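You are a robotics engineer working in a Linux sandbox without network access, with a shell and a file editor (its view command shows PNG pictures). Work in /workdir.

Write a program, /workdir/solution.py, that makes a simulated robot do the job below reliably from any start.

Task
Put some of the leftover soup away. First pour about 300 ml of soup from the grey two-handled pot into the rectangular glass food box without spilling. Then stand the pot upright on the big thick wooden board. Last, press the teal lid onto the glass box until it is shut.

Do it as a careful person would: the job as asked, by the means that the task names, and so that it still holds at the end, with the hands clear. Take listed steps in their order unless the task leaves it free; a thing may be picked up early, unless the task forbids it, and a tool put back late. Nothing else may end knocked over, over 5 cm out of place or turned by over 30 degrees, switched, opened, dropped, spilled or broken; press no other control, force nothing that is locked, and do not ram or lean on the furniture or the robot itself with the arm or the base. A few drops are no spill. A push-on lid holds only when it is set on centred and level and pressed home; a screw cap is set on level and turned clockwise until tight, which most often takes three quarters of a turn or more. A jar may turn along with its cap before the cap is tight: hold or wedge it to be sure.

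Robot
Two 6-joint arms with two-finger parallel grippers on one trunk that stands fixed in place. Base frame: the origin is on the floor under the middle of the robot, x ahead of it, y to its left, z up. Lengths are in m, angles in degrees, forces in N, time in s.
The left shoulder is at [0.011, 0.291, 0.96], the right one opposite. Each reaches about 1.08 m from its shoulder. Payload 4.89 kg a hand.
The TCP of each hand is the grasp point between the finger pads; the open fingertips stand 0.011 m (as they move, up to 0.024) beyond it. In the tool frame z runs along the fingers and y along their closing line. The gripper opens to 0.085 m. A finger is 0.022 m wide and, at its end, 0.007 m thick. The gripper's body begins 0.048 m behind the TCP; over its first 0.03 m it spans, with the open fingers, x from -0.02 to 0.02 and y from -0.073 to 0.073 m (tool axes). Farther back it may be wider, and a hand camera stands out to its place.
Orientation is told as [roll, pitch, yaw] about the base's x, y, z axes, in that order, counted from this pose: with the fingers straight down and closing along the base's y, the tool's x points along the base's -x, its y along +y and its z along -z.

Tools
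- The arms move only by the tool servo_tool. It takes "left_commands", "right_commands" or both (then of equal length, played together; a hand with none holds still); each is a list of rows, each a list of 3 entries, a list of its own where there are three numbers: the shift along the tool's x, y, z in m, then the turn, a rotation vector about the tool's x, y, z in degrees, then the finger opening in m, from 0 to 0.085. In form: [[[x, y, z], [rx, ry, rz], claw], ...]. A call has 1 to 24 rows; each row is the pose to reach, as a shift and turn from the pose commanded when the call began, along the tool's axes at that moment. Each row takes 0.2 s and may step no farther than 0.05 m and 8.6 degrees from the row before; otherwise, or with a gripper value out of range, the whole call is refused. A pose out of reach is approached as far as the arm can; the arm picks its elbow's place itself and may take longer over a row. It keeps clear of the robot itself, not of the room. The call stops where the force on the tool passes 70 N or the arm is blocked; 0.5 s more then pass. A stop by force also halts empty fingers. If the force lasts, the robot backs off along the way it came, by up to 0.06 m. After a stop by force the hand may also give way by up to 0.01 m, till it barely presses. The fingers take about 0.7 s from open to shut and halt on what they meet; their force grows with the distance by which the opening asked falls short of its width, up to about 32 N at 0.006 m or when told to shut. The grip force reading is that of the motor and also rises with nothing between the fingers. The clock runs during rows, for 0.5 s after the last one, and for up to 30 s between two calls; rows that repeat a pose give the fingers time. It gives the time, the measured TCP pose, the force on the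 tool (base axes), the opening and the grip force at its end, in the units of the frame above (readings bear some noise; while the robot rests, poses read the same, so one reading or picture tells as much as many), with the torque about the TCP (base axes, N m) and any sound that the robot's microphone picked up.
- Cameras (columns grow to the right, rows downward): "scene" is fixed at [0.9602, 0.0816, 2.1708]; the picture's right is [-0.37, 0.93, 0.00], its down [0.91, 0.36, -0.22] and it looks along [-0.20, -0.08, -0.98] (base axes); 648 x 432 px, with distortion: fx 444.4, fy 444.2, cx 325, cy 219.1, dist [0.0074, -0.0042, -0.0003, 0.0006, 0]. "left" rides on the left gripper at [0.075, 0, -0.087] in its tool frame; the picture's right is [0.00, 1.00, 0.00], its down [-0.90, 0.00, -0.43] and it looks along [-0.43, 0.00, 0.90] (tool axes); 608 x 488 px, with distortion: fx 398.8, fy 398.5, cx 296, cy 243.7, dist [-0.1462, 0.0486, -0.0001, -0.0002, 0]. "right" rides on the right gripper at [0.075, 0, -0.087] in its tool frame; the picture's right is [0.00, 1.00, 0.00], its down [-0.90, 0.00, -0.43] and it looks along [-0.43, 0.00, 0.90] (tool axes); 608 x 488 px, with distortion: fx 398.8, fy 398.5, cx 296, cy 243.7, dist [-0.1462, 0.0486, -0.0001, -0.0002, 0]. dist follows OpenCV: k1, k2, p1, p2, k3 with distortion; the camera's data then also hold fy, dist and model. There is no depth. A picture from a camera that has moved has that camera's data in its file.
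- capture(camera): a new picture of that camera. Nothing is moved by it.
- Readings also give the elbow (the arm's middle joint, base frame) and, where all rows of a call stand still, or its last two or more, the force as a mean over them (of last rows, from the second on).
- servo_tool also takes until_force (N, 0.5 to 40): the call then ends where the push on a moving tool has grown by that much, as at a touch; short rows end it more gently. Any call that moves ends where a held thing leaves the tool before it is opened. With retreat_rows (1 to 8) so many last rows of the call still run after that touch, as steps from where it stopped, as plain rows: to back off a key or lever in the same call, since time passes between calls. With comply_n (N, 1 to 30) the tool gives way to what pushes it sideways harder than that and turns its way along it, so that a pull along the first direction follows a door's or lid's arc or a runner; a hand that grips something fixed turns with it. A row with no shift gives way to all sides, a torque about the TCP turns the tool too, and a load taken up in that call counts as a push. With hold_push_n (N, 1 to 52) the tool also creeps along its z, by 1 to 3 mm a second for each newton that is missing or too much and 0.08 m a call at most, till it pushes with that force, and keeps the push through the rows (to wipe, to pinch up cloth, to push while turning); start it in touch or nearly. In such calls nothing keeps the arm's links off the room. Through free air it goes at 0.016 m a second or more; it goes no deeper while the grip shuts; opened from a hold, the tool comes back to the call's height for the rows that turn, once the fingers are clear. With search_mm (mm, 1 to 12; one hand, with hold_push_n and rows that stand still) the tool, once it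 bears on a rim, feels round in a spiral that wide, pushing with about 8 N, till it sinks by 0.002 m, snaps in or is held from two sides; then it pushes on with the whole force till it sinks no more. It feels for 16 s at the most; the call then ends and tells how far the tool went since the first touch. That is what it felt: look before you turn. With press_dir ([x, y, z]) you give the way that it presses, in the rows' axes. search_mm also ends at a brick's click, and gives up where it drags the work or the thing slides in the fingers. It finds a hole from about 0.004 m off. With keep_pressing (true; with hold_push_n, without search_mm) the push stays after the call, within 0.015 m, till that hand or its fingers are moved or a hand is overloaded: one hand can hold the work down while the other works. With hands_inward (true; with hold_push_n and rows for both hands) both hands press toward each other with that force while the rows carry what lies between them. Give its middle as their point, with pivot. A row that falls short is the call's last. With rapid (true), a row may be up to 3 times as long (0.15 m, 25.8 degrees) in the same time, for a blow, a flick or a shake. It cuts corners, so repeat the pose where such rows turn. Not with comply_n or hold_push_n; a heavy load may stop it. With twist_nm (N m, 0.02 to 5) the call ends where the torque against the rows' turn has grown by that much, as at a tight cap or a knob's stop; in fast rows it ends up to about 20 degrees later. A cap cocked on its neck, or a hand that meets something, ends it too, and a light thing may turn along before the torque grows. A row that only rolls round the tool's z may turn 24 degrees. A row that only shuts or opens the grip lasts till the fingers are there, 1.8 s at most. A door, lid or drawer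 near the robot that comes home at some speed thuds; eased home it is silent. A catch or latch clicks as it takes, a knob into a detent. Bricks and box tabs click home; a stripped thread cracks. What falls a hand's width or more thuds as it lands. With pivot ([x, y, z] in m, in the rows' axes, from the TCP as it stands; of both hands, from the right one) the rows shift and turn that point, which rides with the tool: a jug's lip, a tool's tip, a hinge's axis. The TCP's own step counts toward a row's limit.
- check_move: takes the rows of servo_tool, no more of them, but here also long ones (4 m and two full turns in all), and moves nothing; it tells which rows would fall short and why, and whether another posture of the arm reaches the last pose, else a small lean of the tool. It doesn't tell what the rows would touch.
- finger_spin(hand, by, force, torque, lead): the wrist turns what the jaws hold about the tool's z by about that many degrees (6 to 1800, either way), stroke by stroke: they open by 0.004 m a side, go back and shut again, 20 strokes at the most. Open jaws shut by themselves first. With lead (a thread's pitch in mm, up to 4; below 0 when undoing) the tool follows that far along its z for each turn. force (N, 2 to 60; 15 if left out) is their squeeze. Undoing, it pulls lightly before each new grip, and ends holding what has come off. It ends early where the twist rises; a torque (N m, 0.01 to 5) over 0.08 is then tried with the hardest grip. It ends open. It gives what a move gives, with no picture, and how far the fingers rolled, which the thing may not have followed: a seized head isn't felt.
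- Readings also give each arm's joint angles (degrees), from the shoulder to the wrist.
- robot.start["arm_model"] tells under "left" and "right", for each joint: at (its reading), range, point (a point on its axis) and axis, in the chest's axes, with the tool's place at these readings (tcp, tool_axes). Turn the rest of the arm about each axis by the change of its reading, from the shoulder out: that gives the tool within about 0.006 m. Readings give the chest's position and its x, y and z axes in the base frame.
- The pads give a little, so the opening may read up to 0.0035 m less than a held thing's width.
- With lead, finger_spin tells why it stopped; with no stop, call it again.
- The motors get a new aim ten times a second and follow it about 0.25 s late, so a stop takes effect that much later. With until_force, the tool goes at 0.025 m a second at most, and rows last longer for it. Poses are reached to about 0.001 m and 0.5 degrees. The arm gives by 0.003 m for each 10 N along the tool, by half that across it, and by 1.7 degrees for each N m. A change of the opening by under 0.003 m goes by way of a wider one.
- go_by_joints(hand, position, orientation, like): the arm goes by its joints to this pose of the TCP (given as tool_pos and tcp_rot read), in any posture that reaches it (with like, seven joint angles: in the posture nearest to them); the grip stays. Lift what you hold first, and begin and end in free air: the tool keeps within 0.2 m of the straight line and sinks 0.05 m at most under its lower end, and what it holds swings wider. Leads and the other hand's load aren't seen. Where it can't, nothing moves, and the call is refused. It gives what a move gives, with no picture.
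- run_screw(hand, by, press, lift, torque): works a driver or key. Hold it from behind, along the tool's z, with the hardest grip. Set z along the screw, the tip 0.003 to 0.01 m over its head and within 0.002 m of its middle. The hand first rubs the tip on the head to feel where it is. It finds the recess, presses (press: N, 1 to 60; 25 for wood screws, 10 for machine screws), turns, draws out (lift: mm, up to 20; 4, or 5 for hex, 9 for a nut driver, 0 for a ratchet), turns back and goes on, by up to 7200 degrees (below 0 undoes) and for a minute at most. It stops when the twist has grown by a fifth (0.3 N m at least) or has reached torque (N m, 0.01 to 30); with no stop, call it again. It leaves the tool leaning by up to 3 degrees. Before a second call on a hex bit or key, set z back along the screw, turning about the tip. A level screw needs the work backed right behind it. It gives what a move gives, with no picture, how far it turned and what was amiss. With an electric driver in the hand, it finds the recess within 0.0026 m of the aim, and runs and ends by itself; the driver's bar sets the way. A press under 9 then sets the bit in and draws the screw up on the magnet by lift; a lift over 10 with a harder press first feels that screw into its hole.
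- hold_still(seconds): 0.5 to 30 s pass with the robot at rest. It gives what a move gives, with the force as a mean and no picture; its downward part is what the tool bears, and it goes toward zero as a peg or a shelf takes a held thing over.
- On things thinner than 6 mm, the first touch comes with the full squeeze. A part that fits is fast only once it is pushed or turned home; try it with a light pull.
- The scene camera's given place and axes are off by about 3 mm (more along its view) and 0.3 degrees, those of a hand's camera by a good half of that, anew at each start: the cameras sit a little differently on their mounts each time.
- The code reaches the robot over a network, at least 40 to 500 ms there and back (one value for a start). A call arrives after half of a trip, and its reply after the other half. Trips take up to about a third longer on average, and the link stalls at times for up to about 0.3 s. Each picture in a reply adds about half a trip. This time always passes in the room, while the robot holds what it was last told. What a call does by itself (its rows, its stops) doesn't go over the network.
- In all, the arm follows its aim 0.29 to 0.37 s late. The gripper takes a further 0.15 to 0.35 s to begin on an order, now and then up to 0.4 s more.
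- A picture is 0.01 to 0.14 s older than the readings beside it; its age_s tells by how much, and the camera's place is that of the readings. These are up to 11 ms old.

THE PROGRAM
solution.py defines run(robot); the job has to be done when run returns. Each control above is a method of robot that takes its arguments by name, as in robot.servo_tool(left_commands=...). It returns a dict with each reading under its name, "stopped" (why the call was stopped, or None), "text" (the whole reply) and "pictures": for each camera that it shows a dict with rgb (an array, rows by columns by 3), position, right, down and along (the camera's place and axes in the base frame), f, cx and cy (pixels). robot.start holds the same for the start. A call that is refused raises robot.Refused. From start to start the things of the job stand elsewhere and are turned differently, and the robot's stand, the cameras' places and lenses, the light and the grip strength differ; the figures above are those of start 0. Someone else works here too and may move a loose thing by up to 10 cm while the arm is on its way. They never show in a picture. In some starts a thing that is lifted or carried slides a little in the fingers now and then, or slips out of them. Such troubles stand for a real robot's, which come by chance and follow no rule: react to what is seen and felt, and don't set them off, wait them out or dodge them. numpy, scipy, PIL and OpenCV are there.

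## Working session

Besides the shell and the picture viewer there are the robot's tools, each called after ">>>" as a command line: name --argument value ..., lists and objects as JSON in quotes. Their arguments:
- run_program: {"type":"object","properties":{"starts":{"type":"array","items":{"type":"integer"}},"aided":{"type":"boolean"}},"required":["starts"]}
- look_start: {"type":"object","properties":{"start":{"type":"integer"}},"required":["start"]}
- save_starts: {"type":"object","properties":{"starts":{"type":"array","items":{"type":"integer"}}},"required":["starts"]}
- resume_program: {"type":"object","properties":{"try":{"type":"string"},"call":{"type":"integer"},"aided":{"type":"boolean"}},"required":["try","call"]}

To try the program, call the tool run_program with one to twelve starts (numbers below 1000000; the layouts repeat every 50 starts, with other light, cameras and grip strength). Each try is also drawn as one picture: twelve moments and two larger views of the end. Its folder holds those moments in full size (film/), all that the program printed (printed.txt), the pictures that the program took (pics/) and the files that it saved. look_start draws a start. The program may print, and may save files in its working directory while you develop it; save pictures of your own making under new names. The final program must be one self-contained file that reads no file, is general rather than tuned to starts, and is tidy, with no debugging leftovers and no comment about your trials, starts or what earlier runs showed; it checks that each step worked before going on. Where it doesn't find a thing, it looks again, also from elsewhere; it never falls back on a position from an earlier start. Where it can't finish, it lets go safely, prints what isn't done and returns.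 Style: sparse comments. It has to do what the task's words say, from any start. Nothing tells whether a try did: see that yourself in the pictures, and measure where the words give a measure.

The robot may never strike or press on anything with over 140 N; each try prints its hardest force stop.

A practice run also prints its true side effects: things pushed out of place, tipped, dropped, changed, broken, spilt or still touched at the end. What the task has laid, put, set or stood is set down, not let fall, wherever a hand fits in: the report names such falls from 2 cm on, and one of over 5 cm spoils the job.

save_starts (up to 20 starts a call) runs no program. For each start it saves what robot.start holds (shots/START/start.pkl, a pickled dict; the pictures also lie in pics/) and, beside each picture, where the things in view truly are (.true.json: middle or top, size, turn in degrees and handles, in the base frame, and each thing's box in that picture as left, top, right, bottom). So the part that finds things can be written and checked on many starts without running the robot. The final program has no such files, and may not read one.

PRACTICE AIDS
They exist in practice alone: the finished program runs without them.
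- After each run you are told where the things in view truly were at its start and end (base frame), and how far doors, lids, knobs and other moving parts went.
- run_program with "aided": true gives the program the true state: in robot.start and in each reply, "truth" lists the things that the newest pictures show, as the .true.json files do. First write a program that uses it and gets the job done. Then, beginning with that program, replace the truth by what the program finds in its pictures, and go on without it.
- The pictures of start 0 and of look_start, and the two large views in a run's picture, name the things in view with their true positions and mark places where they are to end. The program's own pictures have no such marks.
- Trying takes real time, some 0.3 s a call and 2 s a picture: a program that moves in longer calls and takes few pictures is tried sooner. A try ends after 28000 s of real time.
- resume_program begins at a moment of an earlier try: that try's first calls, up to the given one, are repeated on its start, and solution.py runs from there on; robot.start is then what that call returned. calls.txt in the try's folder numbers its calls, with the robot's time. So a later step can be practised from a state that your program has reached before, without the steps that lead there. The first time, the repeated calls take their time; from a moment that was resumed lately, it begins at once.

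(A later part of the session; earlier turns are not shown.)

```bash
cd /workdir && cat src/b_vision.py dev/tg3.py dev/tq2.py dev/lg.sh; cat dev/inj.py
```

```text
# ---------------------------------------------------------------- vision

class Shape:
    """A thing as its top and bottom outlines, the colour cue that fills it and the least contrast of a true fit."""

    def __init__(self, name, cue, least, height, top, bottom=None, wires=None):
        self.name, self.cue, self.least, self.height, self.top, self.wires = name, cue, least, height, top, wires
        self.bottom = top if bottom is None else bottom


def handle_wires():
    half = np.array([[0.036, 0.130, -0.003], [0.035, 0.138, -0.002], [0.033, 0.147, -0.001], [0.028, 0.155, 0],
                     [0.020, 0.158, 0], [0.012, 0.158, 0], [0.004, 0.158, 0]])
    one = np.vstack([half, half[::-1] * [-1, 1, 1]])
    return np.stack([one, one * [-1, -1, 1]])


POT = Shape("pot", "soup", 0.33, HANDLE_HEIGHT, outline((0.1165, 0.1165), 2, RIM_OVER_HANDLE), wires=handle_wires())
EMPTY_BOX = Shape("glass box", "glass", 0.18, BOX_HEIGHT, outline(BOX_HALF, 5), outline((0.087, 0.059), 5, -BOX_HEIGHT))
FILLED_BOX = Shape("glass box", "soup in glass", 0.3, BOX_HEIGHT, outline((0.0857, 0.0588), 4.8, -0.037))
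LID = Shape("lid", "teal", 0.33, LID_HALF_THICK, outline(LID_HALF, 5, 0.004), outline(LID_HALF, 5, -LID_HALF_THICK))
BOARD = Shape("board", "wood", 0.14, 0.025, outline(BOARD_HALF, 40))
WORK_AREA = np.stack(np.meshgrid(np.arange(0.40, 1.30, 0.005), np.arange(-0.90, 0.85, 0.005), indexing="ij"), -1)


def at_height(xy, z):
    return np.concatenate([xy, np.full(xy.shape[:-1] + (1,), z)], -1)


class View:
    """A picture as colour cues relative to the counter's own colour. NaN marks what can't be judged."""

    def __init__(self, picture, correction=0.0):
        self.picture = picture
        self.eye = np.asarray(picture["position"], float) + correction
        rgb = cv2.GaussianBlur(picture["rgb"].astype(np.float32), (0, 0), 0.7)
        red, green, blue = np.log(rgb + 4).transpose(2, 0, 1)
        layers = [green - red, green - blue, blue, rgb[..., 0], rgb[..., 1] > 240]
        g, y, v, r, white = (self.sample(layer, at_height(WORK_AREA[45:130, 130:290], COUNTER_Z)) for layer in layers)
        plain = (np.abs(g + 0.11) < 0.15) & (np.abs(y - 0.17) < 0.18) & (v > 3.9)

        def usual(values, where, default):
            return np.median(values[where]) if where.sum() > 150 else default

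        clipped = (rgb[..., 0] > 248) & (rgb[..., 1] > 205)
        g = np.where(clipped, 0, layers[0] - usual(g, plain & (r < 248), -0.12))
        y = layers[1] - usual(y, plain & (r < 248), 0.16)
        v = layers[2] - usual(v, plain, 4.9)
        self.greenness, self.lightness = g, v
        glare = ramp(v, 0.2, 0.32)
        overexposure = white[plain].sum() / (plain.sum() + 1)

        def unless(mask, cue):
            return np.where(cv2.dilate(mask.astype(np.uint8), np.ones((3, 3), np.uint8)) > 0, np.nan, cue)

        self.cues = {
            "soup": ramp(-g, 0.10, 0.38),
            "soup in glass": unless(g > 0.14, np.maximum(ramp(-g, 0.10, 0.34), 0.7 * glare)),
            "wire": ramp(g, 0.08, 0.25) * ramp(-v, 0.0, 0.3),
            "teal": ramp(g * (1 + overexposure), 0.15, 0.45) * ramp(y, -0.32, -0.24) * ramp(v, -1.1, -0.8),
            "glass": unless((g > 0.14) | (g < -0.07) | (v < -0.6) | (y < -0.1),
                            np.where(clipped, 0.6 * ramp(-v, 0.0, 0.15), ramp(g, -0.02, 0.07))),
            "wood": unless((g > 0.08) | (g < -0.16) | (v < -0.9), ramp(y, 0.01, 0.09) * ramp(v, -0.5, -0.35)),
        }

    def pixels(self, points):
        p = self.picture
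        d = points - self.eye
        depth = d @ p["along"]
        depth = np.where(depth > 0.02, depth, np.nan)
        x, y = d @ p["right"] / depth, d @ p["down"] / depth
        k1, k2, p1, p2, k3 = p["dist"]
        r2 = x * x + y * y
        gain = np.where(r2 < 2.2, 1 + r2 * (k1 + r2 * (k2 + r2 * k3)), np.nan)
        return np.stack([p["cx"] + p["f"] * (x * gain + 2 * p1 * x * y + p2 * (r2 + 2 * x * x)),
                         p["cy"] + p["fy"] * (y * gain + p1 * (r2 + 2 * y * y) + 2 * p2 * x * y)], -1)

    @staticmethod
    def read(image, uv):
        rows = np.nan_to_num(uv, nan=-9.0).astype(np.float32).reshape(-1, uv.shape[-2], 2)
        values = cv2.remap(np.ascontiguousarray(image, np.float32), rows, None, cv2.INTER_LINEAR, borderValue=np.nan)
        return values.reshape(uv.shape[:-1])

    def sample(self, image, points):
        return self.read(image, self.pixels(points))

    def share(self, cue, points):
        return np.nan_to_num(self.sample(self.cues[cue], points)).mean()

    def across(self, image, curve, offsets):
        """Values beside a curve, at offsets in pixels; positive is outside of a counter-clockwise one."""
        uv = self.pixels(curve)
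        step = unit(np.gradient(uv, axis=-2) + 1e-9)
        normal = np.stack([-step[..., 1], step[..., 0]], -1)
        return np.stack([self.read(image, uv + d * normal) for d in offsets])

    def match(self, shape, poses, width):
        """Edge contrast along the silhouette, for each pose: its sum and the share that could be judged."""
        top, bottom = place(poses, shape.top), place(poses, shape.bottom)
        scale = self.picture["f"] / np.linalg.norm(top[0].mean(0) - self.eye)
        offsets = max(width * scale, 2.0) * np.array([0.2, 0.6, 1.0])
        wall = np.cross(np.gradient(top, axis=-2), top - bottom)
        wall_seen = ((self.eye - top) * wall).sum(-1) > 0
        image = self.cues[shape.cue]
        contrast = [(self.across(image, c, -offsets) - self.across(image, c, offsets)).mean(0) for c in (top, bottom)]
        contrast = np.where(wall_seen, contrast[1], contrast[0])
        score, share = np.nan_to_num(contrast).mean(-1), np.isfinite(contrast).mean(-1)
        if shape.wires is not None:
            score = 0.75 * score + 0.25 * self.wire_match(shape, poses, 0.0055 * scale)
        return score, share

    def wire_match(self, shape, poses, radius):
        offsets = radius * np.array([-0.6, 0, 0.6, -1.9, 1.9])
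        values = self.across(self.cues["wire"], place(poses[:, None], shape.wires), offsets)
        return np.nan_to_num(values[:3].mean(0) - values[3:].mean(0)).mean((-1, -2))


def nudged(T, steps):
    out = np.repeat(T[None], len(steps), 0)
    out[:, :3, :3] = Rotation.from_rotvec(np.outer(np.radians(steps[:, 2]), Z)).as_matrix() @ T[:3, :3]
    out[:, :2, 3] += steps[:, :2]
    return out


def refine(views, shape, guess, widths=(0.012, 0.004)):
    """Shift and turn a pose till its outline fits the views best. Gives the pose and its contrast in each view."""
    moves = np.array(list(itertools.product((0, -1, 1), repeat=3))) * [1, 1, 57 / np.abs(shape.top).max()]
    best = guess
    for width in widths:
        step = width / 2
        for _ in range(40):
            poses = nudged(best, step * moves)
            scores = np.mean([view.match(shape, poses, width)[0] for view in views], 0)
            best = poses[scores.argmax()]
            if scores.argmax() == 0:
                step /= 2
                if step < width / 20:
                    break
    return best, np.array([view.match(shape, best[None], widths[-1])[0][0] for view in views])


def search(views, shape, near=None, within=0.16):
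    """Template search over the counter, or near a pose and at its height and lean, then a fit of the outline."""
    z = COUNTER_Z + shape.height if near is None else near[2, 3]
    lean = np.eye(4) if near is None else pose([0, 0, 0], near[:3, :3]) @ turn(Z, -yaw_of(near))
    level = z + (shape.top[0, 2] + shape.bottom[0, 2]) / 2
    layers = np.stack([view.sample(view.cues[shape.cue], at_height(WORK_AREA, level)) for view in views])
    known = np.isfinite(layers).sum(0).astype(np.float32)
    total = np.nansum(layers, 0).astype(np.float32)
    radius = int(np.linalg.norm(shape.top[:, :2], axis=1).max() / 0.005) + 8
    allowed = (WORK_AREA[..., 0] > 0.5) & (WORK_AREA[..., 0] < 1.1) & (np.abs(WORK_AREA[..., 1]) < 0.7)
    if near is not None:
        allowed &= np.linalg.norm(WORK_AREA - near[:2, 3], axis=-1) < within

    def mean_under(kernel):
        sums = [cv2.filter2D(layer, -1, kernel / kernel.sum(), borderType=cv2.BORDER_CONSTANT) for layer in (total, known)]
        return sums[0] / (sums[1] + 0.02), np.minimum(sums[1], 1)

    found = []
    for yaw in range(0, 180 if shape.wires is None else 1, 6):
        corners = place(turn(Z, yaw), shape.top)[:, 1::-1] / 0.005 + radius
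        inside = cv2.fillPoly(np.zeros((2 * radius + 1,) * 2, np.float32), [np.round(corners * 16).astype(np.int32)], 1, shift=4)
        wide, close = (cv2.dilate(inside, cv2.getStructuringElement(cv2.MORPH_ELLIPSE, (n, n))) for n in (13, 5))
        (inner, inner_share), (outer, outer_share) = mean_under(inside), mean_under(wide - close)
        score = (inner - outer) * inner_share * outer_share * allowed
        cell = np.unravel_index(score.argmax(), score.shape)
        found.append((score[cell], shift(*WORK_AREA[cell], z) @ lean @ turn(Z, yaw)))
    guesses = []
    for _, T in sorted(found, key=lambda f: -f[0]):
        if len(guesses) < 3 and all(differs(T, other, 0.03, 15) for other in guesses):
            guesses.append(T)
    if shape.wires is not None:
        centred = refine(views, Shape(shape.name, shape.cue, shape.least, shape.height, shape.top), guesses[0])[0]
        turned = nudged(centred, np.outer(np.arange(0, 180, 2.0), Z))
        guesses = [turned[np.sum([view.match(shape, turned, 0.004)[0] for view in views], 0).argmax()]]
    return max((refine(views, shape, T) for T in guesses), key=lambda fit: fit[1].sum())


def spot(views, shape, near=None, pool=np.max):
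    """The thing's pose in these views, or None."""
    fits = [search(views, shape, near)] + ([] if near is None else [refine(views, shape, near)])
    T, contrast = max(fits, key=lambda fit: fit[1].sum())
    return T if pool(contrast) > shape.least else None


def counter_edge(view, y_from, y_to):
    """The x of the counter's front edge, where its plain colour begins."""
    xs, ys = np.arange(0.42, 0.72, 0.001), np.linspace(y_from, y_to, 60)
    plain = ramp(view.lightness, -0.5, -0.15) * ramp(view.greenness, 0.14, 0.08)
    rows = view.sample(plain, at_height(np.stack(np.meshgrid(xs, ys, indexing="ij"), -1), COUNTER_Z))
    rise = np.nan_to_num(rows[6:] - rows[:-6]).mean(1)
    return xs[3 + cv2.GaussianBlur(rise, (0, 0), 2).argmax()]
exec(open('dev/tp.py').read().split("if __name__")[0])
import pickle as pk
W=pk.load(open('dev/worlds.pkl','rb'))
def hg(hand,slant,slope,gx=0.005): return shift(gx+0.004)@handle_grip(hand,slant,slope)
C=[((50,32),(50,32)),((48,36),(48,36)),((45,30),(45,30)),((44,35),(44,35)),((45,42),(45,42)),((40,32),(40,32)),((35,32),(35,32)),((50,36),(35,25)),((58,38),(35,17)),((50,36),(45,26)),((50,34),(50,20)),((42,34),(52,34)),((52,34),(42,34))]
print(' '*3,*['%11s'%('%d,%d/%d,%d'%(*l,*r)) for l,r in C])
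for i in range(int(sys.argv[1]),40,2):
    pot,box,board,edge=W[i];so=[box_solid(box),board_solid(board)];o=[]
    for l,r in C:
        g={'left':hg('left',*l),'right':hg('right',*r)};HANDLE_GRIPS[:]=[g]
        later=[min(plan_pour(g,box)[1],plan_stand(g,board)[1])]
        w,h,tools,res=plan_drag(pot,so,edge,later)
        o.append('%5.0f %5.0f'%(1000*later[0],1000*pick_room(g,res,so)))
    print('%2d '%i,*o,flush=True)
import sys,re,numpy as np
for d in sys.argv[1:]:
    L=open('runs/'+d+'/log.txt').read().split('\n');ang=0;acc={};on=False
    for l in L:
        if '> pour' in l: on=True
        if '> stand_on' in l or '> put_back' in l: break
        if '< tilt' in l: ang=round(float(l.split()[-1]),1)
        if on and 'hold_' in l:
            F=[eval(x) for x in re.findall(r'F(\[[^]]*\])',l)];M=[eval(x) for x in re.findall(r'M(\[[^]]*\])',l)];w=re.findall(r'w([\d.]+)/(\d+)',l)
            acc.setdefault(ang,[]).append(np.r_[F[0],M[0],F[1],M[1],1000*float(w[0][0]),1000*float(w[1][0]),float(w[0][1])])
    print(d)
    for a,v in list(acc.items())[:10]:
        v=np.mean(v,0);print('%5.1f'%a,'FL',v[:3].round(1),'ML',v[3:6].round(2),'FR',v[6:9].round(1),'MR',v[9:12].round(2),v[12:].round(1))
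#!/bin/bash
# usage: lg.sh run_dir [from] [to]
sed -E "s/\{'stopped': \"stopped in row ([0-9]+) \((left|right) hand\): the force on the tool changed.*/STOPF \1/; s/M\[[^]]*\] //g" runs/$1/log.txt | sed -n "${2:-1},${3:-9999}p" | cut -c1-${W:-200}


def _once(cls, name, before=None, after=None, nth=1):
    f, n = getattr(cls, name), [0]
    def g(self, *a, **k):
        n[0] += 1; me = n[0] == nth
        if me and before:
            L("INJECT before", name); before(self)
        r = f(self, *a, **k)
        if me and after:
            L("INJECT after", name); r2 = after(self, r); r = r if r2 is None else r2
        return r
    setattr(cls, name, g)
def _off(T, x, y, a): return shift(x, y) @ T @ turn(Z, a)
def _set(name, x, y, a):
    def f(self, r=None): setattr(self, name, _off(getattr(self, name), x, y, a))
    return f
def _raise(self): raise Mishap("injected")
def _push_lid(self, r):
    self.slide(_off(self.lid, 0.055, 0.06, 25)); return self.survey()
def _drop_lid(self, r):
    self.arms.set_fingers(["left"], 0.03); self.arms.move_by(["left"], -0.03 * X); self.arms.set_fingers(["left"], 0.0)
_run2 = run
def run(robot):
    k = int(round(abs(robot.start["left_tool_pos"][0]) * 1e4)) % 3
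    L("INJECT group", k)
    if k == 0:
        _once(PotWork, "take", after=_set("box", -0.04, 0.07, 15))
        _once(LidWork, "survey", after=_push_lid)
    if k == 1:
        _once(PotWork, "grasp", before=_set("pot", -0.03, 0.06, 8))
        _once(LidWork, "sags", after=lambda self, r: True)
        _once(LidWork, "lay", after=_set("box", -0.04, 0.06, 10), nth=2)
    if k == 2:
        _once(PotWork, "stand_on_board", before=_raise)
        _once(LidWork, "pick", before=_set("lid", 0.0, 0.06, 0))
        _once(LidWork, "lay", before=_set("box", 0.03, -0.07, -12))
    _run2(robot)
```

```bash
cd /workdir && python3 dev/tq2.py 023_start408 023_start401 2>&1 | head -60; cat runs/025_start*/printed.txt | head -120
```

```text
023_start408
  0.0 FL [ -0.8   3.8 -16. ] ML [ 0.07  0.05 -0.13] FR [  0.9  -3.8 -15.6] MR [ 0.01  0.16 -0.15] [11.8 11.6 21.9]
 42.0 FL [ -0.    9.4 -15.8] ML [ 0.03 -0.3  -0.08] FR [  0.1  -9.3 -15.8] MR [-0.02 -0.31  0.07] [11.8 11.6 22. ]
 48.0 FL [ -0.3   8.3 -15.1] ML [-0.08 -0.36 -0.16] FR [  0.3  -8.4 -15.8] MR [-0.03 -0.34  0.04] [11.9 11.6 21.3]
 54.0 FL [ -0.2   8.1 -14.5] ML [-0.11 -0.35 -0.13] FR [  0.2  -8.2 -14.8] MR [ 0.06 -0.46  0.08] [11.9 11.6 21.7]
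 57.2 FL [ -0.1   8.2 -14.4] ML [-0.11 -0.37 -0.12] FR [  0.   -8.2 -14.5] MR [ 0.12 -0.55  0.09] [12.3 11.6 21.9]
 58.6 FL [ -0.3   5.4 -14.3] ML [ 0.06 -0.07  0.02] FR [  0.2  -5.3 -14.6] MR [-0.14 -0.04 -0.1 ] [14.4 14.4 22. ]
 60.0 FL [ -0.2   5.2 -14.3] ML [ 0.06 -0.08  0.05] FR [  0.2  -5.3 -14.5] MR [-0.12 -0.07 -0.12] [14.4 14.4 21.7]
 61.3 FL [ -0.1   6.3 -14.3] ML [ 0.09 -0.08  0.12] FR [  0.2  -6.3 -14.6] MR [-0.17 -0.06 -0.17] [14.4 14.6 21.9]
 62.7 FL [ -0.2   6.4 -14.3] ML [ 0.06 -0.1   0.05] FR [  0.2  -6.4 -14.6] MR [-0.15 -0.11 -0.12] [14.4 14.6 21.9]
 64.4 FL [ -0.    6.1 -14.4] ML [ 0.08 -0.12  0.01] FR [  0.   -6.1 -14.4] MR [-0.12 -0.11 -0.03] [14.4 14.6 21.8]
023_start401
  0.0 FL [  0.6   8.4 -15.5] ML [0.13 0.14 0.09] FR [ -0.6  -8.4 -15.1] MR [-0.01  0.07  0.01] [11.5 11.5 37.9]
 42.0 FL [  0.7   8.5 -15.8] ML [ 0.04 -0.27  0.04] FR [ -0.7  -8.4 -15.7] MR [ 0.04 -0.31  0.11] [11.5 11.5 38. ]
 48.0 FL [  0.2   5.9 -15.8] ML [ 0.12 -0.23 -0.07] FR [ -0.2  -5.8 -15. ] MR [ 0.05 -0.5   0.05] [11.5 11.5 38. ]
 54.0 FL [ -0.3   5.8 -14.5] ML [-0.1  -0.35 -0.22] FR [  0.4  -5.8 -15. ] MR [ 0.05 -0.51  0.05] [11.5 11.5 37.7]
 57.8 FL [ -0.1   4.4 -14.3] ML [-0.11 -0.41 -0.17] FR [  0.   -4.4 -14.4] MR [ 0.15 -0.54  0.12] [11.5 11.5 37.8]
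variant (50, 32, 0.003, 0)
  36 My -0.05 -0.46 Fy 3.2 w 11.5 12.3 G 23 tilt 35 rel [  3.7   1.4 -39.1]
  tw 1.5 My -0.40 -0.13 Fy 5.0 w 11.5 12.0 G 23 
  tw 3.0 My -0.71 0.21 Fy 4.8 w 12.3 12.0 G 23 
  tw -1.5 My 0.09 -0.54 Fy 4.8 w 11.4 13.4 G 23 
  tw -3.0 My 0.08 -0.53 Fy 6.0 w 11.4 14.7 G 23 tilt 33 rel [  5.7   2.3 -38.5]
variant (56, 36, -0.001, -0.003)
  36 My -0.31 -0.19 Fy 4.2 w 11.6 11.7 G 22 tilt 35 rel [  4.8  -0.4 -37.9]
  tw 1.5 My -0.65 0.13 Fy 4.3 w 12.6 11.7 G 22 
  tw 3.0 My -0.62 0.15 Fy 4.0 w 14.1 11.7 G 22 
  tw -1.5 My 0.07 -0.56 Fy 4.0 w 11.4 11.7 G 23 
  tw -3.0 My 0.11 -0.59 Fy 5.0 w 11.4 12.8 G 22 tilt 35 rel [  6.4  -1.4 -38.1]
variant (35, 32, -0.002, 0)
  36 My -0.29 -0.26 Fy 9.1 w 11.8 11.4 G 23 tilt 35 rel [  1.3  -0.2 -39.9]
  tw 1.5 My -0.63 0.05 Fy 9.0 w 12.2 11.4 G 24 
  tw 3.0 My -0.55 0.00 Fy 6.5 w 13.3 11.4 G 23 
  tw -1.5 My 0.03 -0.63 Fy 9.3 w 11.8 12.0 G 22 
  tw -3.0 My 0.06 -0.62 Fy 7.2 w 11.8 13.3 G 23 tilt 34 rel [  2.7  -0.5 -39.3]
variant (56, 36, -0.001, -0.003)
  36 My -0.31 -0.27 Fy 7.9 w 13.4 11.7 G 22 tilt 35 rel [  2.4  -3.3 -38.9]
  tw 1.5 My -0.78 0.20 Fy 8.3 w 13.4 11.7 G 22 
  tw 3.0 My -0.80 0.24 Fy 7.4 w 15.2 11.7 G 22 
  tw -1.5 My -0.03 -0.55 Fy 8.6 w 13.1 12.3 G 22 
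  tw -3.0 My 0.00 -0.51 Fy 7.1 w 13.1 13.5 G 22 tilt 34 rel [  4.2  -3.8 -38.6]
variant (50, 32, 0.003, 0)
  36 My -0.34 -0.25 Fy 4.7 w 14.2 12.3 G 22 tilt 35 rel [ -1.1  -2.1 -40.3]
  tw 1.5 My -0.70 0.06 Fy 2.2 w 14.2 11.9 G 21 
  tw 3.0 My -0.83 0.19 Fy 5.6 w 15.2 11.9 G 22 
  tw -1.5 My 0.07 -0.73 Fy 4.4 w 13.5 11.9 G 21 
  tw -3.0 My 0.13 -0.76 Fy 4.4 w 13.3 12.5 G 21 tilt 36 rel [ -0.2  -2.  -40.1]
variant (35, 32, -0.002, 0)
  36 My -0.30 -0.29 Fy 4.9 w 11.8 11.6 G 22 tilt 36 rel [  0.3  -1.  -39.7]
  tw 1.5 My -0.64 0.06 Fy 2.6 w 12.1 11.6 G 22 
  tw 3.0 My -0.59 0.04 Fy 3.6 w 13.0 11.6 G 22 
  tw -1.5 My 0.02 -0.57 Fy 4.6 w 11.4 12.1 G 22 
  tw -3.0 My 0.09 -0.66 Fy 5.3 w 11.4 12.7 G 22 tilt 35 rel [  1.3  -1.7 -39.1]
variant (56, 36, -0.001, 0.002)
failure the pot's handles could not be grasped
variant (50, 32, -0.002, 0)
  36 My -0.24 -0.29 Fy 6.8 w 11.7 12.4 G 23 tilt 35 rel [  2.4   1.1 -39.3]
  tw 1.5 My -0.68 0.14 Fy 5.0 w 12.1 11.7 G 23 
  tw 3.0 My -0.67 0.19 Fy 6.5 w 13.8 12.1 G 22 
  tw -1.5 My 0.15 -0.69 Fy 7.8 w 11.7 12.1 G 22 
  tw -3.0 My 0.16 -0.65 Fy 7.5 w 11.7 13.1 G 22 tilt 34 rel [  4.2   0.4 -39.4]
variant (56, 36, 0.004, 0.002)
  36 My -0.44 -0.15 Fy 5.6 w 11.5 13.4 G 23 tilt 35 rel [ -0.1   3.1 -39.5]
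  tw 1.5 My -0.69 0.11 Fy 4.2 w 12.9 13.4 G 22 
  tw 3.0 My -0.62 0.10 Fy 5.9 w 14.3 13.4 G 22 
  tw -1.5 My -0.03 -0.50 Fy 6.9 w 11.5 13.4 G 23 
  tw -3.0 My 0.23 -0.77 Fy 6.0 w 11.5 13.4 G 23 tilt 35 rel [  1.4   2.5 -40.1]
variant (35, 32, -0.002, 0)
  36 My -0.24 -0.33 Fy 6.2 w 11.7 11.5 G 23 tilt 36 rel [  1.5  -0.2 -38.7]
  tw 1.5 My -0.60 0.04 Fy 7.1 w 12.2 11.5 G 23 
  tw 3.0 My -0.59 0.08 Fy 7.4 w 12.6 11.5 G 23 
  tw -1.5 My 0.07 -0.61 Fy 10.1 w 11.7 12.0 G 23 
  tw -3.0 My 0.09 -0.65 Fy 8.0 w 11.7 13.1 G 23 tilt 34 rel [  3.1  -0.6 -37.8]
variant (56, 36, 0.004, 0.002)
  36 My -0.17 -0.45 Fy 10.2 w 12.7 13.6 G 22 tilt 35 rel [ -0.9  -2.3 -41.9]
  tw 1.5 My -0.64 0.01 Fy 10.9 w 12.7 13.6 G 22 
  tw 3.0 My -0.76 0.15 Fy 9.2 w 13.1 12.8 G 22 
  tw -1.5 My 0.09 -0.71 Fy 10.2 w 12.9 12.5 G 22 
  tw -3.0 My 0.25 -0.81 Fy 7.4 w 12.3 12.9 G 22 tilt 36 rel [  0.2  -2.5 -40.4]
variant (50, 32, -0.002, 0)
  36 My -0.27 -0.29 Fy 6.0 w 11.9 11.3 G 21 tilt 35 rel [  2.1  -0.5 -39. ]
  tw 1.5 My -0.70 0.14 Fy 4.6 w 12.1 11.3 G 22 
  tw 3.0 My -0.77 0.23 Fy 5.9 w 12.6 11.3 G 22 
  tw -1.5 My 0.18 -0.69 Fy 6.0 w 11.6 12.2 G 22 
  tw -3.0 My 0.26 -0.82 Fy 4.4 w 11.6 12.8 G 21 tilt 35 rel [  2.4  -0.3 -38.9]
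variant (56, 36, -0.001, -0.003)
  36 My 0.01 -0.51 Fy 12.7 w 11.6 12.1 G 22 tilt 35 rel [  7.7   2.7 -40. ]
  tw 1.5 My -0.43 -0.06 Fy 13.1 w 11.6 12.1 G 22 
  tw 3.0 My -0.66 0.20 Fy 12.1 w 12.1 12.1 G 22 
  tw -1.5 My 0.33 -0.75 Fy 10.6 w 11.5 12.1 G 21 
  tw -3.0 My 0.29 -0.72 Fy 9.5 w 11.5 13.8 G 22 tilt 33 rel [  9.6   3.5 -38.7]
variant (56, 36, -0.001, 0.002)
  36 My -0.30 -0.18 Fy 12.0 w 12.1 11.5 G 21 tilt 34 rel [  3.4  -4.8 -40.7]
  tw 1.5 My -0.60 0.08 Fy 12.1 w 12.9 11.5 G 21 
  tw 3.0 My -0.53 0.06 Fy 11.6 w 14.0 11.5 G 21 
  tw -1.5 My 0.07 -0.56 Fy 11.5 w 12.2 12.1 G 21 
  tw -3.0 My 0.15 -0.64 Fy 9.9 w 12.2 12.6 G 21 tilt 35 rel [  3.7  -5.1 -40.8]
variant (35, 32, -0.002, 0)
  36 My -0.26 -0.28 Fy 9.1 w 11.7 11.6 G 21 tilt 35 rel [  2.4  -0.3 -39.2]
  tw 1.5 My -0.59 0.04 Fy 8.2 w 12.0 11.6 G 21 
  tw 3.0 My -0.57 0.08 Fy 8.0 w 13.1 11.6 G 21 
  tw -1.5 My 0.03 -0.61 Fy 8.4 w 11.7 12.2 G 21 
  tw -3.0 My 0.03 -0.55 Fy 8.4 w 11.7 12.7 G 21 tilt 34 rel [  4.1  -1.  -38.5]
variant (50, 32, 0.003, 0)
  36 My -0.36 -0.24 Fy 7.9 w 11.9 14.2 G 21 tilt 35 rel [  2.1   4.  -40.1]
  tw 1.5 My -0.63 0.11 Fy 7.8 w 11.9 12.7 G 21 
  tw 3.0 My -0.65 0.13 Fy 7.8 w 12.4 12.6 G 20 
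  tw -1.5 My 0.12 -0.64 Fy 8.7 w 11.5 12.9 G 21 
  tw -3.0 My 0.15 -0.64 Fy 7.4 w 11.5 13.9 G 21 tilt 34 rel [  4.4   3.7 -39.3]
variant (56, 36, -0.001, -0.003)
  36 My -0.24 -0.27 Fy 4.2 w 11.5 11.4 G 21 tilt 35 rel [  4.7   1.6 -37.5]
  tw 1.5 My -0.56 0.03 Fy 2.2 w 12.3 11.4 G 21 
  tw 3.0 My -0.60 0.14 Fy 0.1 w 12.8 11.4 G 20 
  tw -1.5 My 0.12 -0.65 Fy 3.3 w 11.2 12.2 G 21 
  tw -3.0 My 0.13 -0.63 Fy 4.0 w 11.2 13.6 G 21 tilt 34 rel [  6.3   1.2 -37.8]
variant (56, 36, -0.001, 0.002)
  36 My -0.13 -0.38 Fy 5.6 w 12.0 12.4 G 21 tilt 35 rel [  3.5  -0.2 -40.5]
  tw 1.5 My -0.64 0.13 Fy 4.6 w 12.0 12.1 G 21 
  tw 3.0 My -0.64 0.18 Fy 6.7 w 13.7 12.1 G 21 
  tw -1.5 My 0.13 -0.66 Fy 5.7 w 12.0 12.4 G 21 
  tw -3.0 My 0.22 -0.63 Fy 7.6 w 12.0 13.9 G 21 tilt 34 rel [  5.1  -1.1 -39.8]
variant (50, 32, 0.003, 0)
  36 My -0.23 -0.46 Fy 6.6 w 14.6 14.0 G 21 tilt 35 rel [ -3.   -0.4 -41.1]
  tw 1.5 My -0.73 -0.05 Fy 6.7 w 14.6 14.0 G 21 
  tw 3.0 My -0.88 0.11 Fy 5.9 w 14.8 13.6 G 21 
  tw -1.5 My 0.10 -0.84 Fy 5.5 w 14.1 13.9 G 21 
  tw -3.0 My 0.13 -0.86 Fy 5.8 w 13.5 13.9 G 21 tilt 37 rel [ -4.3  -0.7 -40.5]
variant (50, 32, -0.002, 0)
  36 My -0.29 -0.18 Fy 12.7 w 12.0 12.3 G 22 tilt 36 rel [  7.7  -0.5 -39.7]
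  tw 1.5 My -0.56 0.14 Fy 13.1 w 12.3 12.3 G 22 
  tw 3.0 My -0.51 0.14 Fy 12.6 w 13.6 12.3 G 22 
  tw -1.5 My 0.16 -0.53 Fy 9.6 w 12.1 12.4 G 21 
  tw -3.0 My 0.15 -0.48 Fy 9.9 w 12.1 13.1 G 22 tilt 34 rel [  9.9  -0.1 -39.7]
variant (56, 36, -0.001, 0.002)
  36 My -0.14 -0.34 Fy 6.9 w 11.6 11.8 G 22 tilt 36 rel [  3.7   2.8 -39.5]
  tw 1.5 My -0.63 0.10 Fy 7.3 w 12.0 11.8 G 22 
  tw 3.0 My -0.62 0.18 Fy 6.7 w 13.2 11.8 G 22 
```

```bash
cd /workdir && cat dev/tp.py; grep -h "spot pot" runs/025_start132/log.txt | head -20; for d in runs/02[123]_start*; do echo -n "$(basename $d) "; grep "< tilt" $d/log.txt | awk '{print $NF}' | sort -n | tail -1; done
```

```text
import json,pickle,time,sys
exec(''.join(open('src/'+f).read() for f in ('a_geom.py','b_vision.py','c_arms.py','d_plan.py')))
def lay(s): return {x['name']:x for x in json.load(open(f'shots/{s}/pics/000_scene.true.json'))['things']}
def world(s):
    L=lay(s);p,b,d=L['enamel pot'],L['glass food box'],L['pastry board']
    v=View(pickle.load(open(f'shots/{s}/start.pkl','rb'))['pictures']['scene'])
    return facing_ahead(flat(*p['centre'][:2],1.008,p['yaw']-90)),flat(*b['centre'][:2],.979,b['yaw']),flat(*d['centre'][:2],.945,d['yaw']),round(counter_edge(v,-.2,.6)*20)/20
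if __name__=='__main__':
  for s in range(40):
    pot,box,board,edge=world(s);t0=time.time()
    so=[box_solid(box),board_solid(board)]
    P=[plan_pour(g,box) for g in HANDLE_GRIPS];S=[plan_stand(g,board) for g in HANDLE_GRIPS]
    later=[min(p[1],q[1]) for p,q in zip(P,S)]
    now=[float(pick_room(g,pot,so)) for g in HANDLE_GRIPS]
    t1=time.time();w,h,tools,res=plan_drag(pot,so,edge,later)
    print('%2d'%s,'pour',*['%3.0f'%(1000*p[1]) for p in P],'h',P[0][0],'| stand',*['%3.0f'%(-1000*board_solid(board).beside(p[0][:3,3])) for p in S],'| now %4.0f'%(1000*max(now)),'| drag %3.0f'%(1000*w),h[0],np.round(100*(res[:2,3]-pot[:2,3])),'%3.0f>%3.0f'%(yaw_of(pot),yaw_of(res)),*['%3.0f'%(1000*pick_room(g,res,so)) for g in HANDLE_GRIPS],'%.1f %.1f'%(t1-t0,time.time()-t1))
   5.2   spot pot (0.7075 -0.1185 1.0080 75.5) err -0.5 -0.5 -0.5 [0.2  0.58]
  17.2   spot pot (0.7073 -0.1182 1.0080 75.1) err -0.7 -0.2 -0.9 [0.16 0.59]
  49.9   spot pot (0.6808 -0.0767 1.0080 40.4) err -1.2 -0.7 0.4 [0.27 0.59]
  61.6   spot pot (0.6813 -0.0777 1.0080 41.3) err -0.7 -1.7 1.3 [0.21 0.22 0.61]
  69.8   spot pot (0.6805 -0.0775 1.0080 118.7) err -1.5 -1.5 78.7 [0.03 0.05 0.57]
  84.2   spot pot (0.6810 -0.0765 1.0080 40.3) err -1.0 -0.5 0.3 [0.28 0.57]
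  95.7   spot pot (0.6813 -0.0775 1.0080 41.2) err -0.7 -1.5 1.2 [0.2  0.21 0.61]
 104.0   spot pot (0.6808 -0.0772 1.0080 117.6) err -1.2 -1.2 77.6 [0.03 0.05 0.57]
 118.4   spot pot (0.6808 -0.0765 1.0080 40.4) err -1.2 -0.5 0.4 [0.28 0.58]
 129.9   spot pot (0.6810 -0.0777 1.0080 41.4) err -1.0 -1.7 1.4 [0.21 0.22 0.6 ]
 138.2   spot pot (0.6805 -0.0770 1.0080 115.8) err -1.5 -1.0 75.8 [0.03 0.08 0.57]
 152.5   spot pot (0.6810 -0.0762 1.0080 40.5) err -1.0 -0.2 0.5 [0.3  0.57]
 167.3   spot pot (0.6810 -0.0760 1.0080 40.0) err -1.0 0.0 -0.0 [0.17 0.59]
 200.1   spot pot (0.6813 -0.0767 1.0080 40.4) err -0.7 -0.7 0.4 [0.25 0.58]
 211.6   spot pot (0.6823 -0.0780 1.0080 41.1) err 0.3 -2.0 1.1 [0.19 0.24 0.6 ]
 219.9   spot pot (0.6813 -0.0772 1.0080 125.2) err -0.7 -1.2 85.2 [0.04 0.05 0.57]
 234.3   spot pot (0.6810 -0.0767 1.0080 40.2) err -1.0 -0.7 0.2 [0.27 0.58]
 245.8   spot pot (0.6813 -0.0777 1.0080 41.6) err -0.7 -1.7 1.6 [0.19 0.21 0.6 ]
 254.0   spot pot (0.6810 -0.0775 1.0080 120.5) err -1.0 -1.5 80.5 [0.03 0.05 0.57]
 268.4   spot pot (0.6808 -0.0765 1.0080 40.4) err -1.2 -0.5 0.4 [0.28 0.58]
021_start209 57.876600000000025
021_start218 57.4812
021_start220 57.719099999999976
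021_start222 57.83565
021_start223 57.96420000000001
021_start224 58.720800000000025
021_start229 57.14159999999999
021_start230 57.8466
021_start232 55.89629999999997
021_start234 57.83985
021_start235 57.36885
021_start237 57.507
022_start300 57.903899999999986
022_start303 57.47444999999999
022_start305 56.26695000000001
022_start306 58.95644999999998
022_start307 57.17205
022_start309 57.89025000000006
022_start310 56.491650000000035
022_start311 57.73424999999999
022_start316 58.21469999999998
022_start319 57.71639999999999
022_start332 57.27225000000001
022_start339 57.08685
023_start401 57.771600000000014
023_start402 57.412950000000016
023_start404 56.7741
023_start408 77.18414999999919
023_start412 57.30434999999998
023_start413 56.503200000000014
023_start415 57.8325
023_start417 57.71594999999997
023_start421 57.318
023_start425 57.939599999999984
023_start426 56.93580000000001
023_start427 56.46585000000002
```

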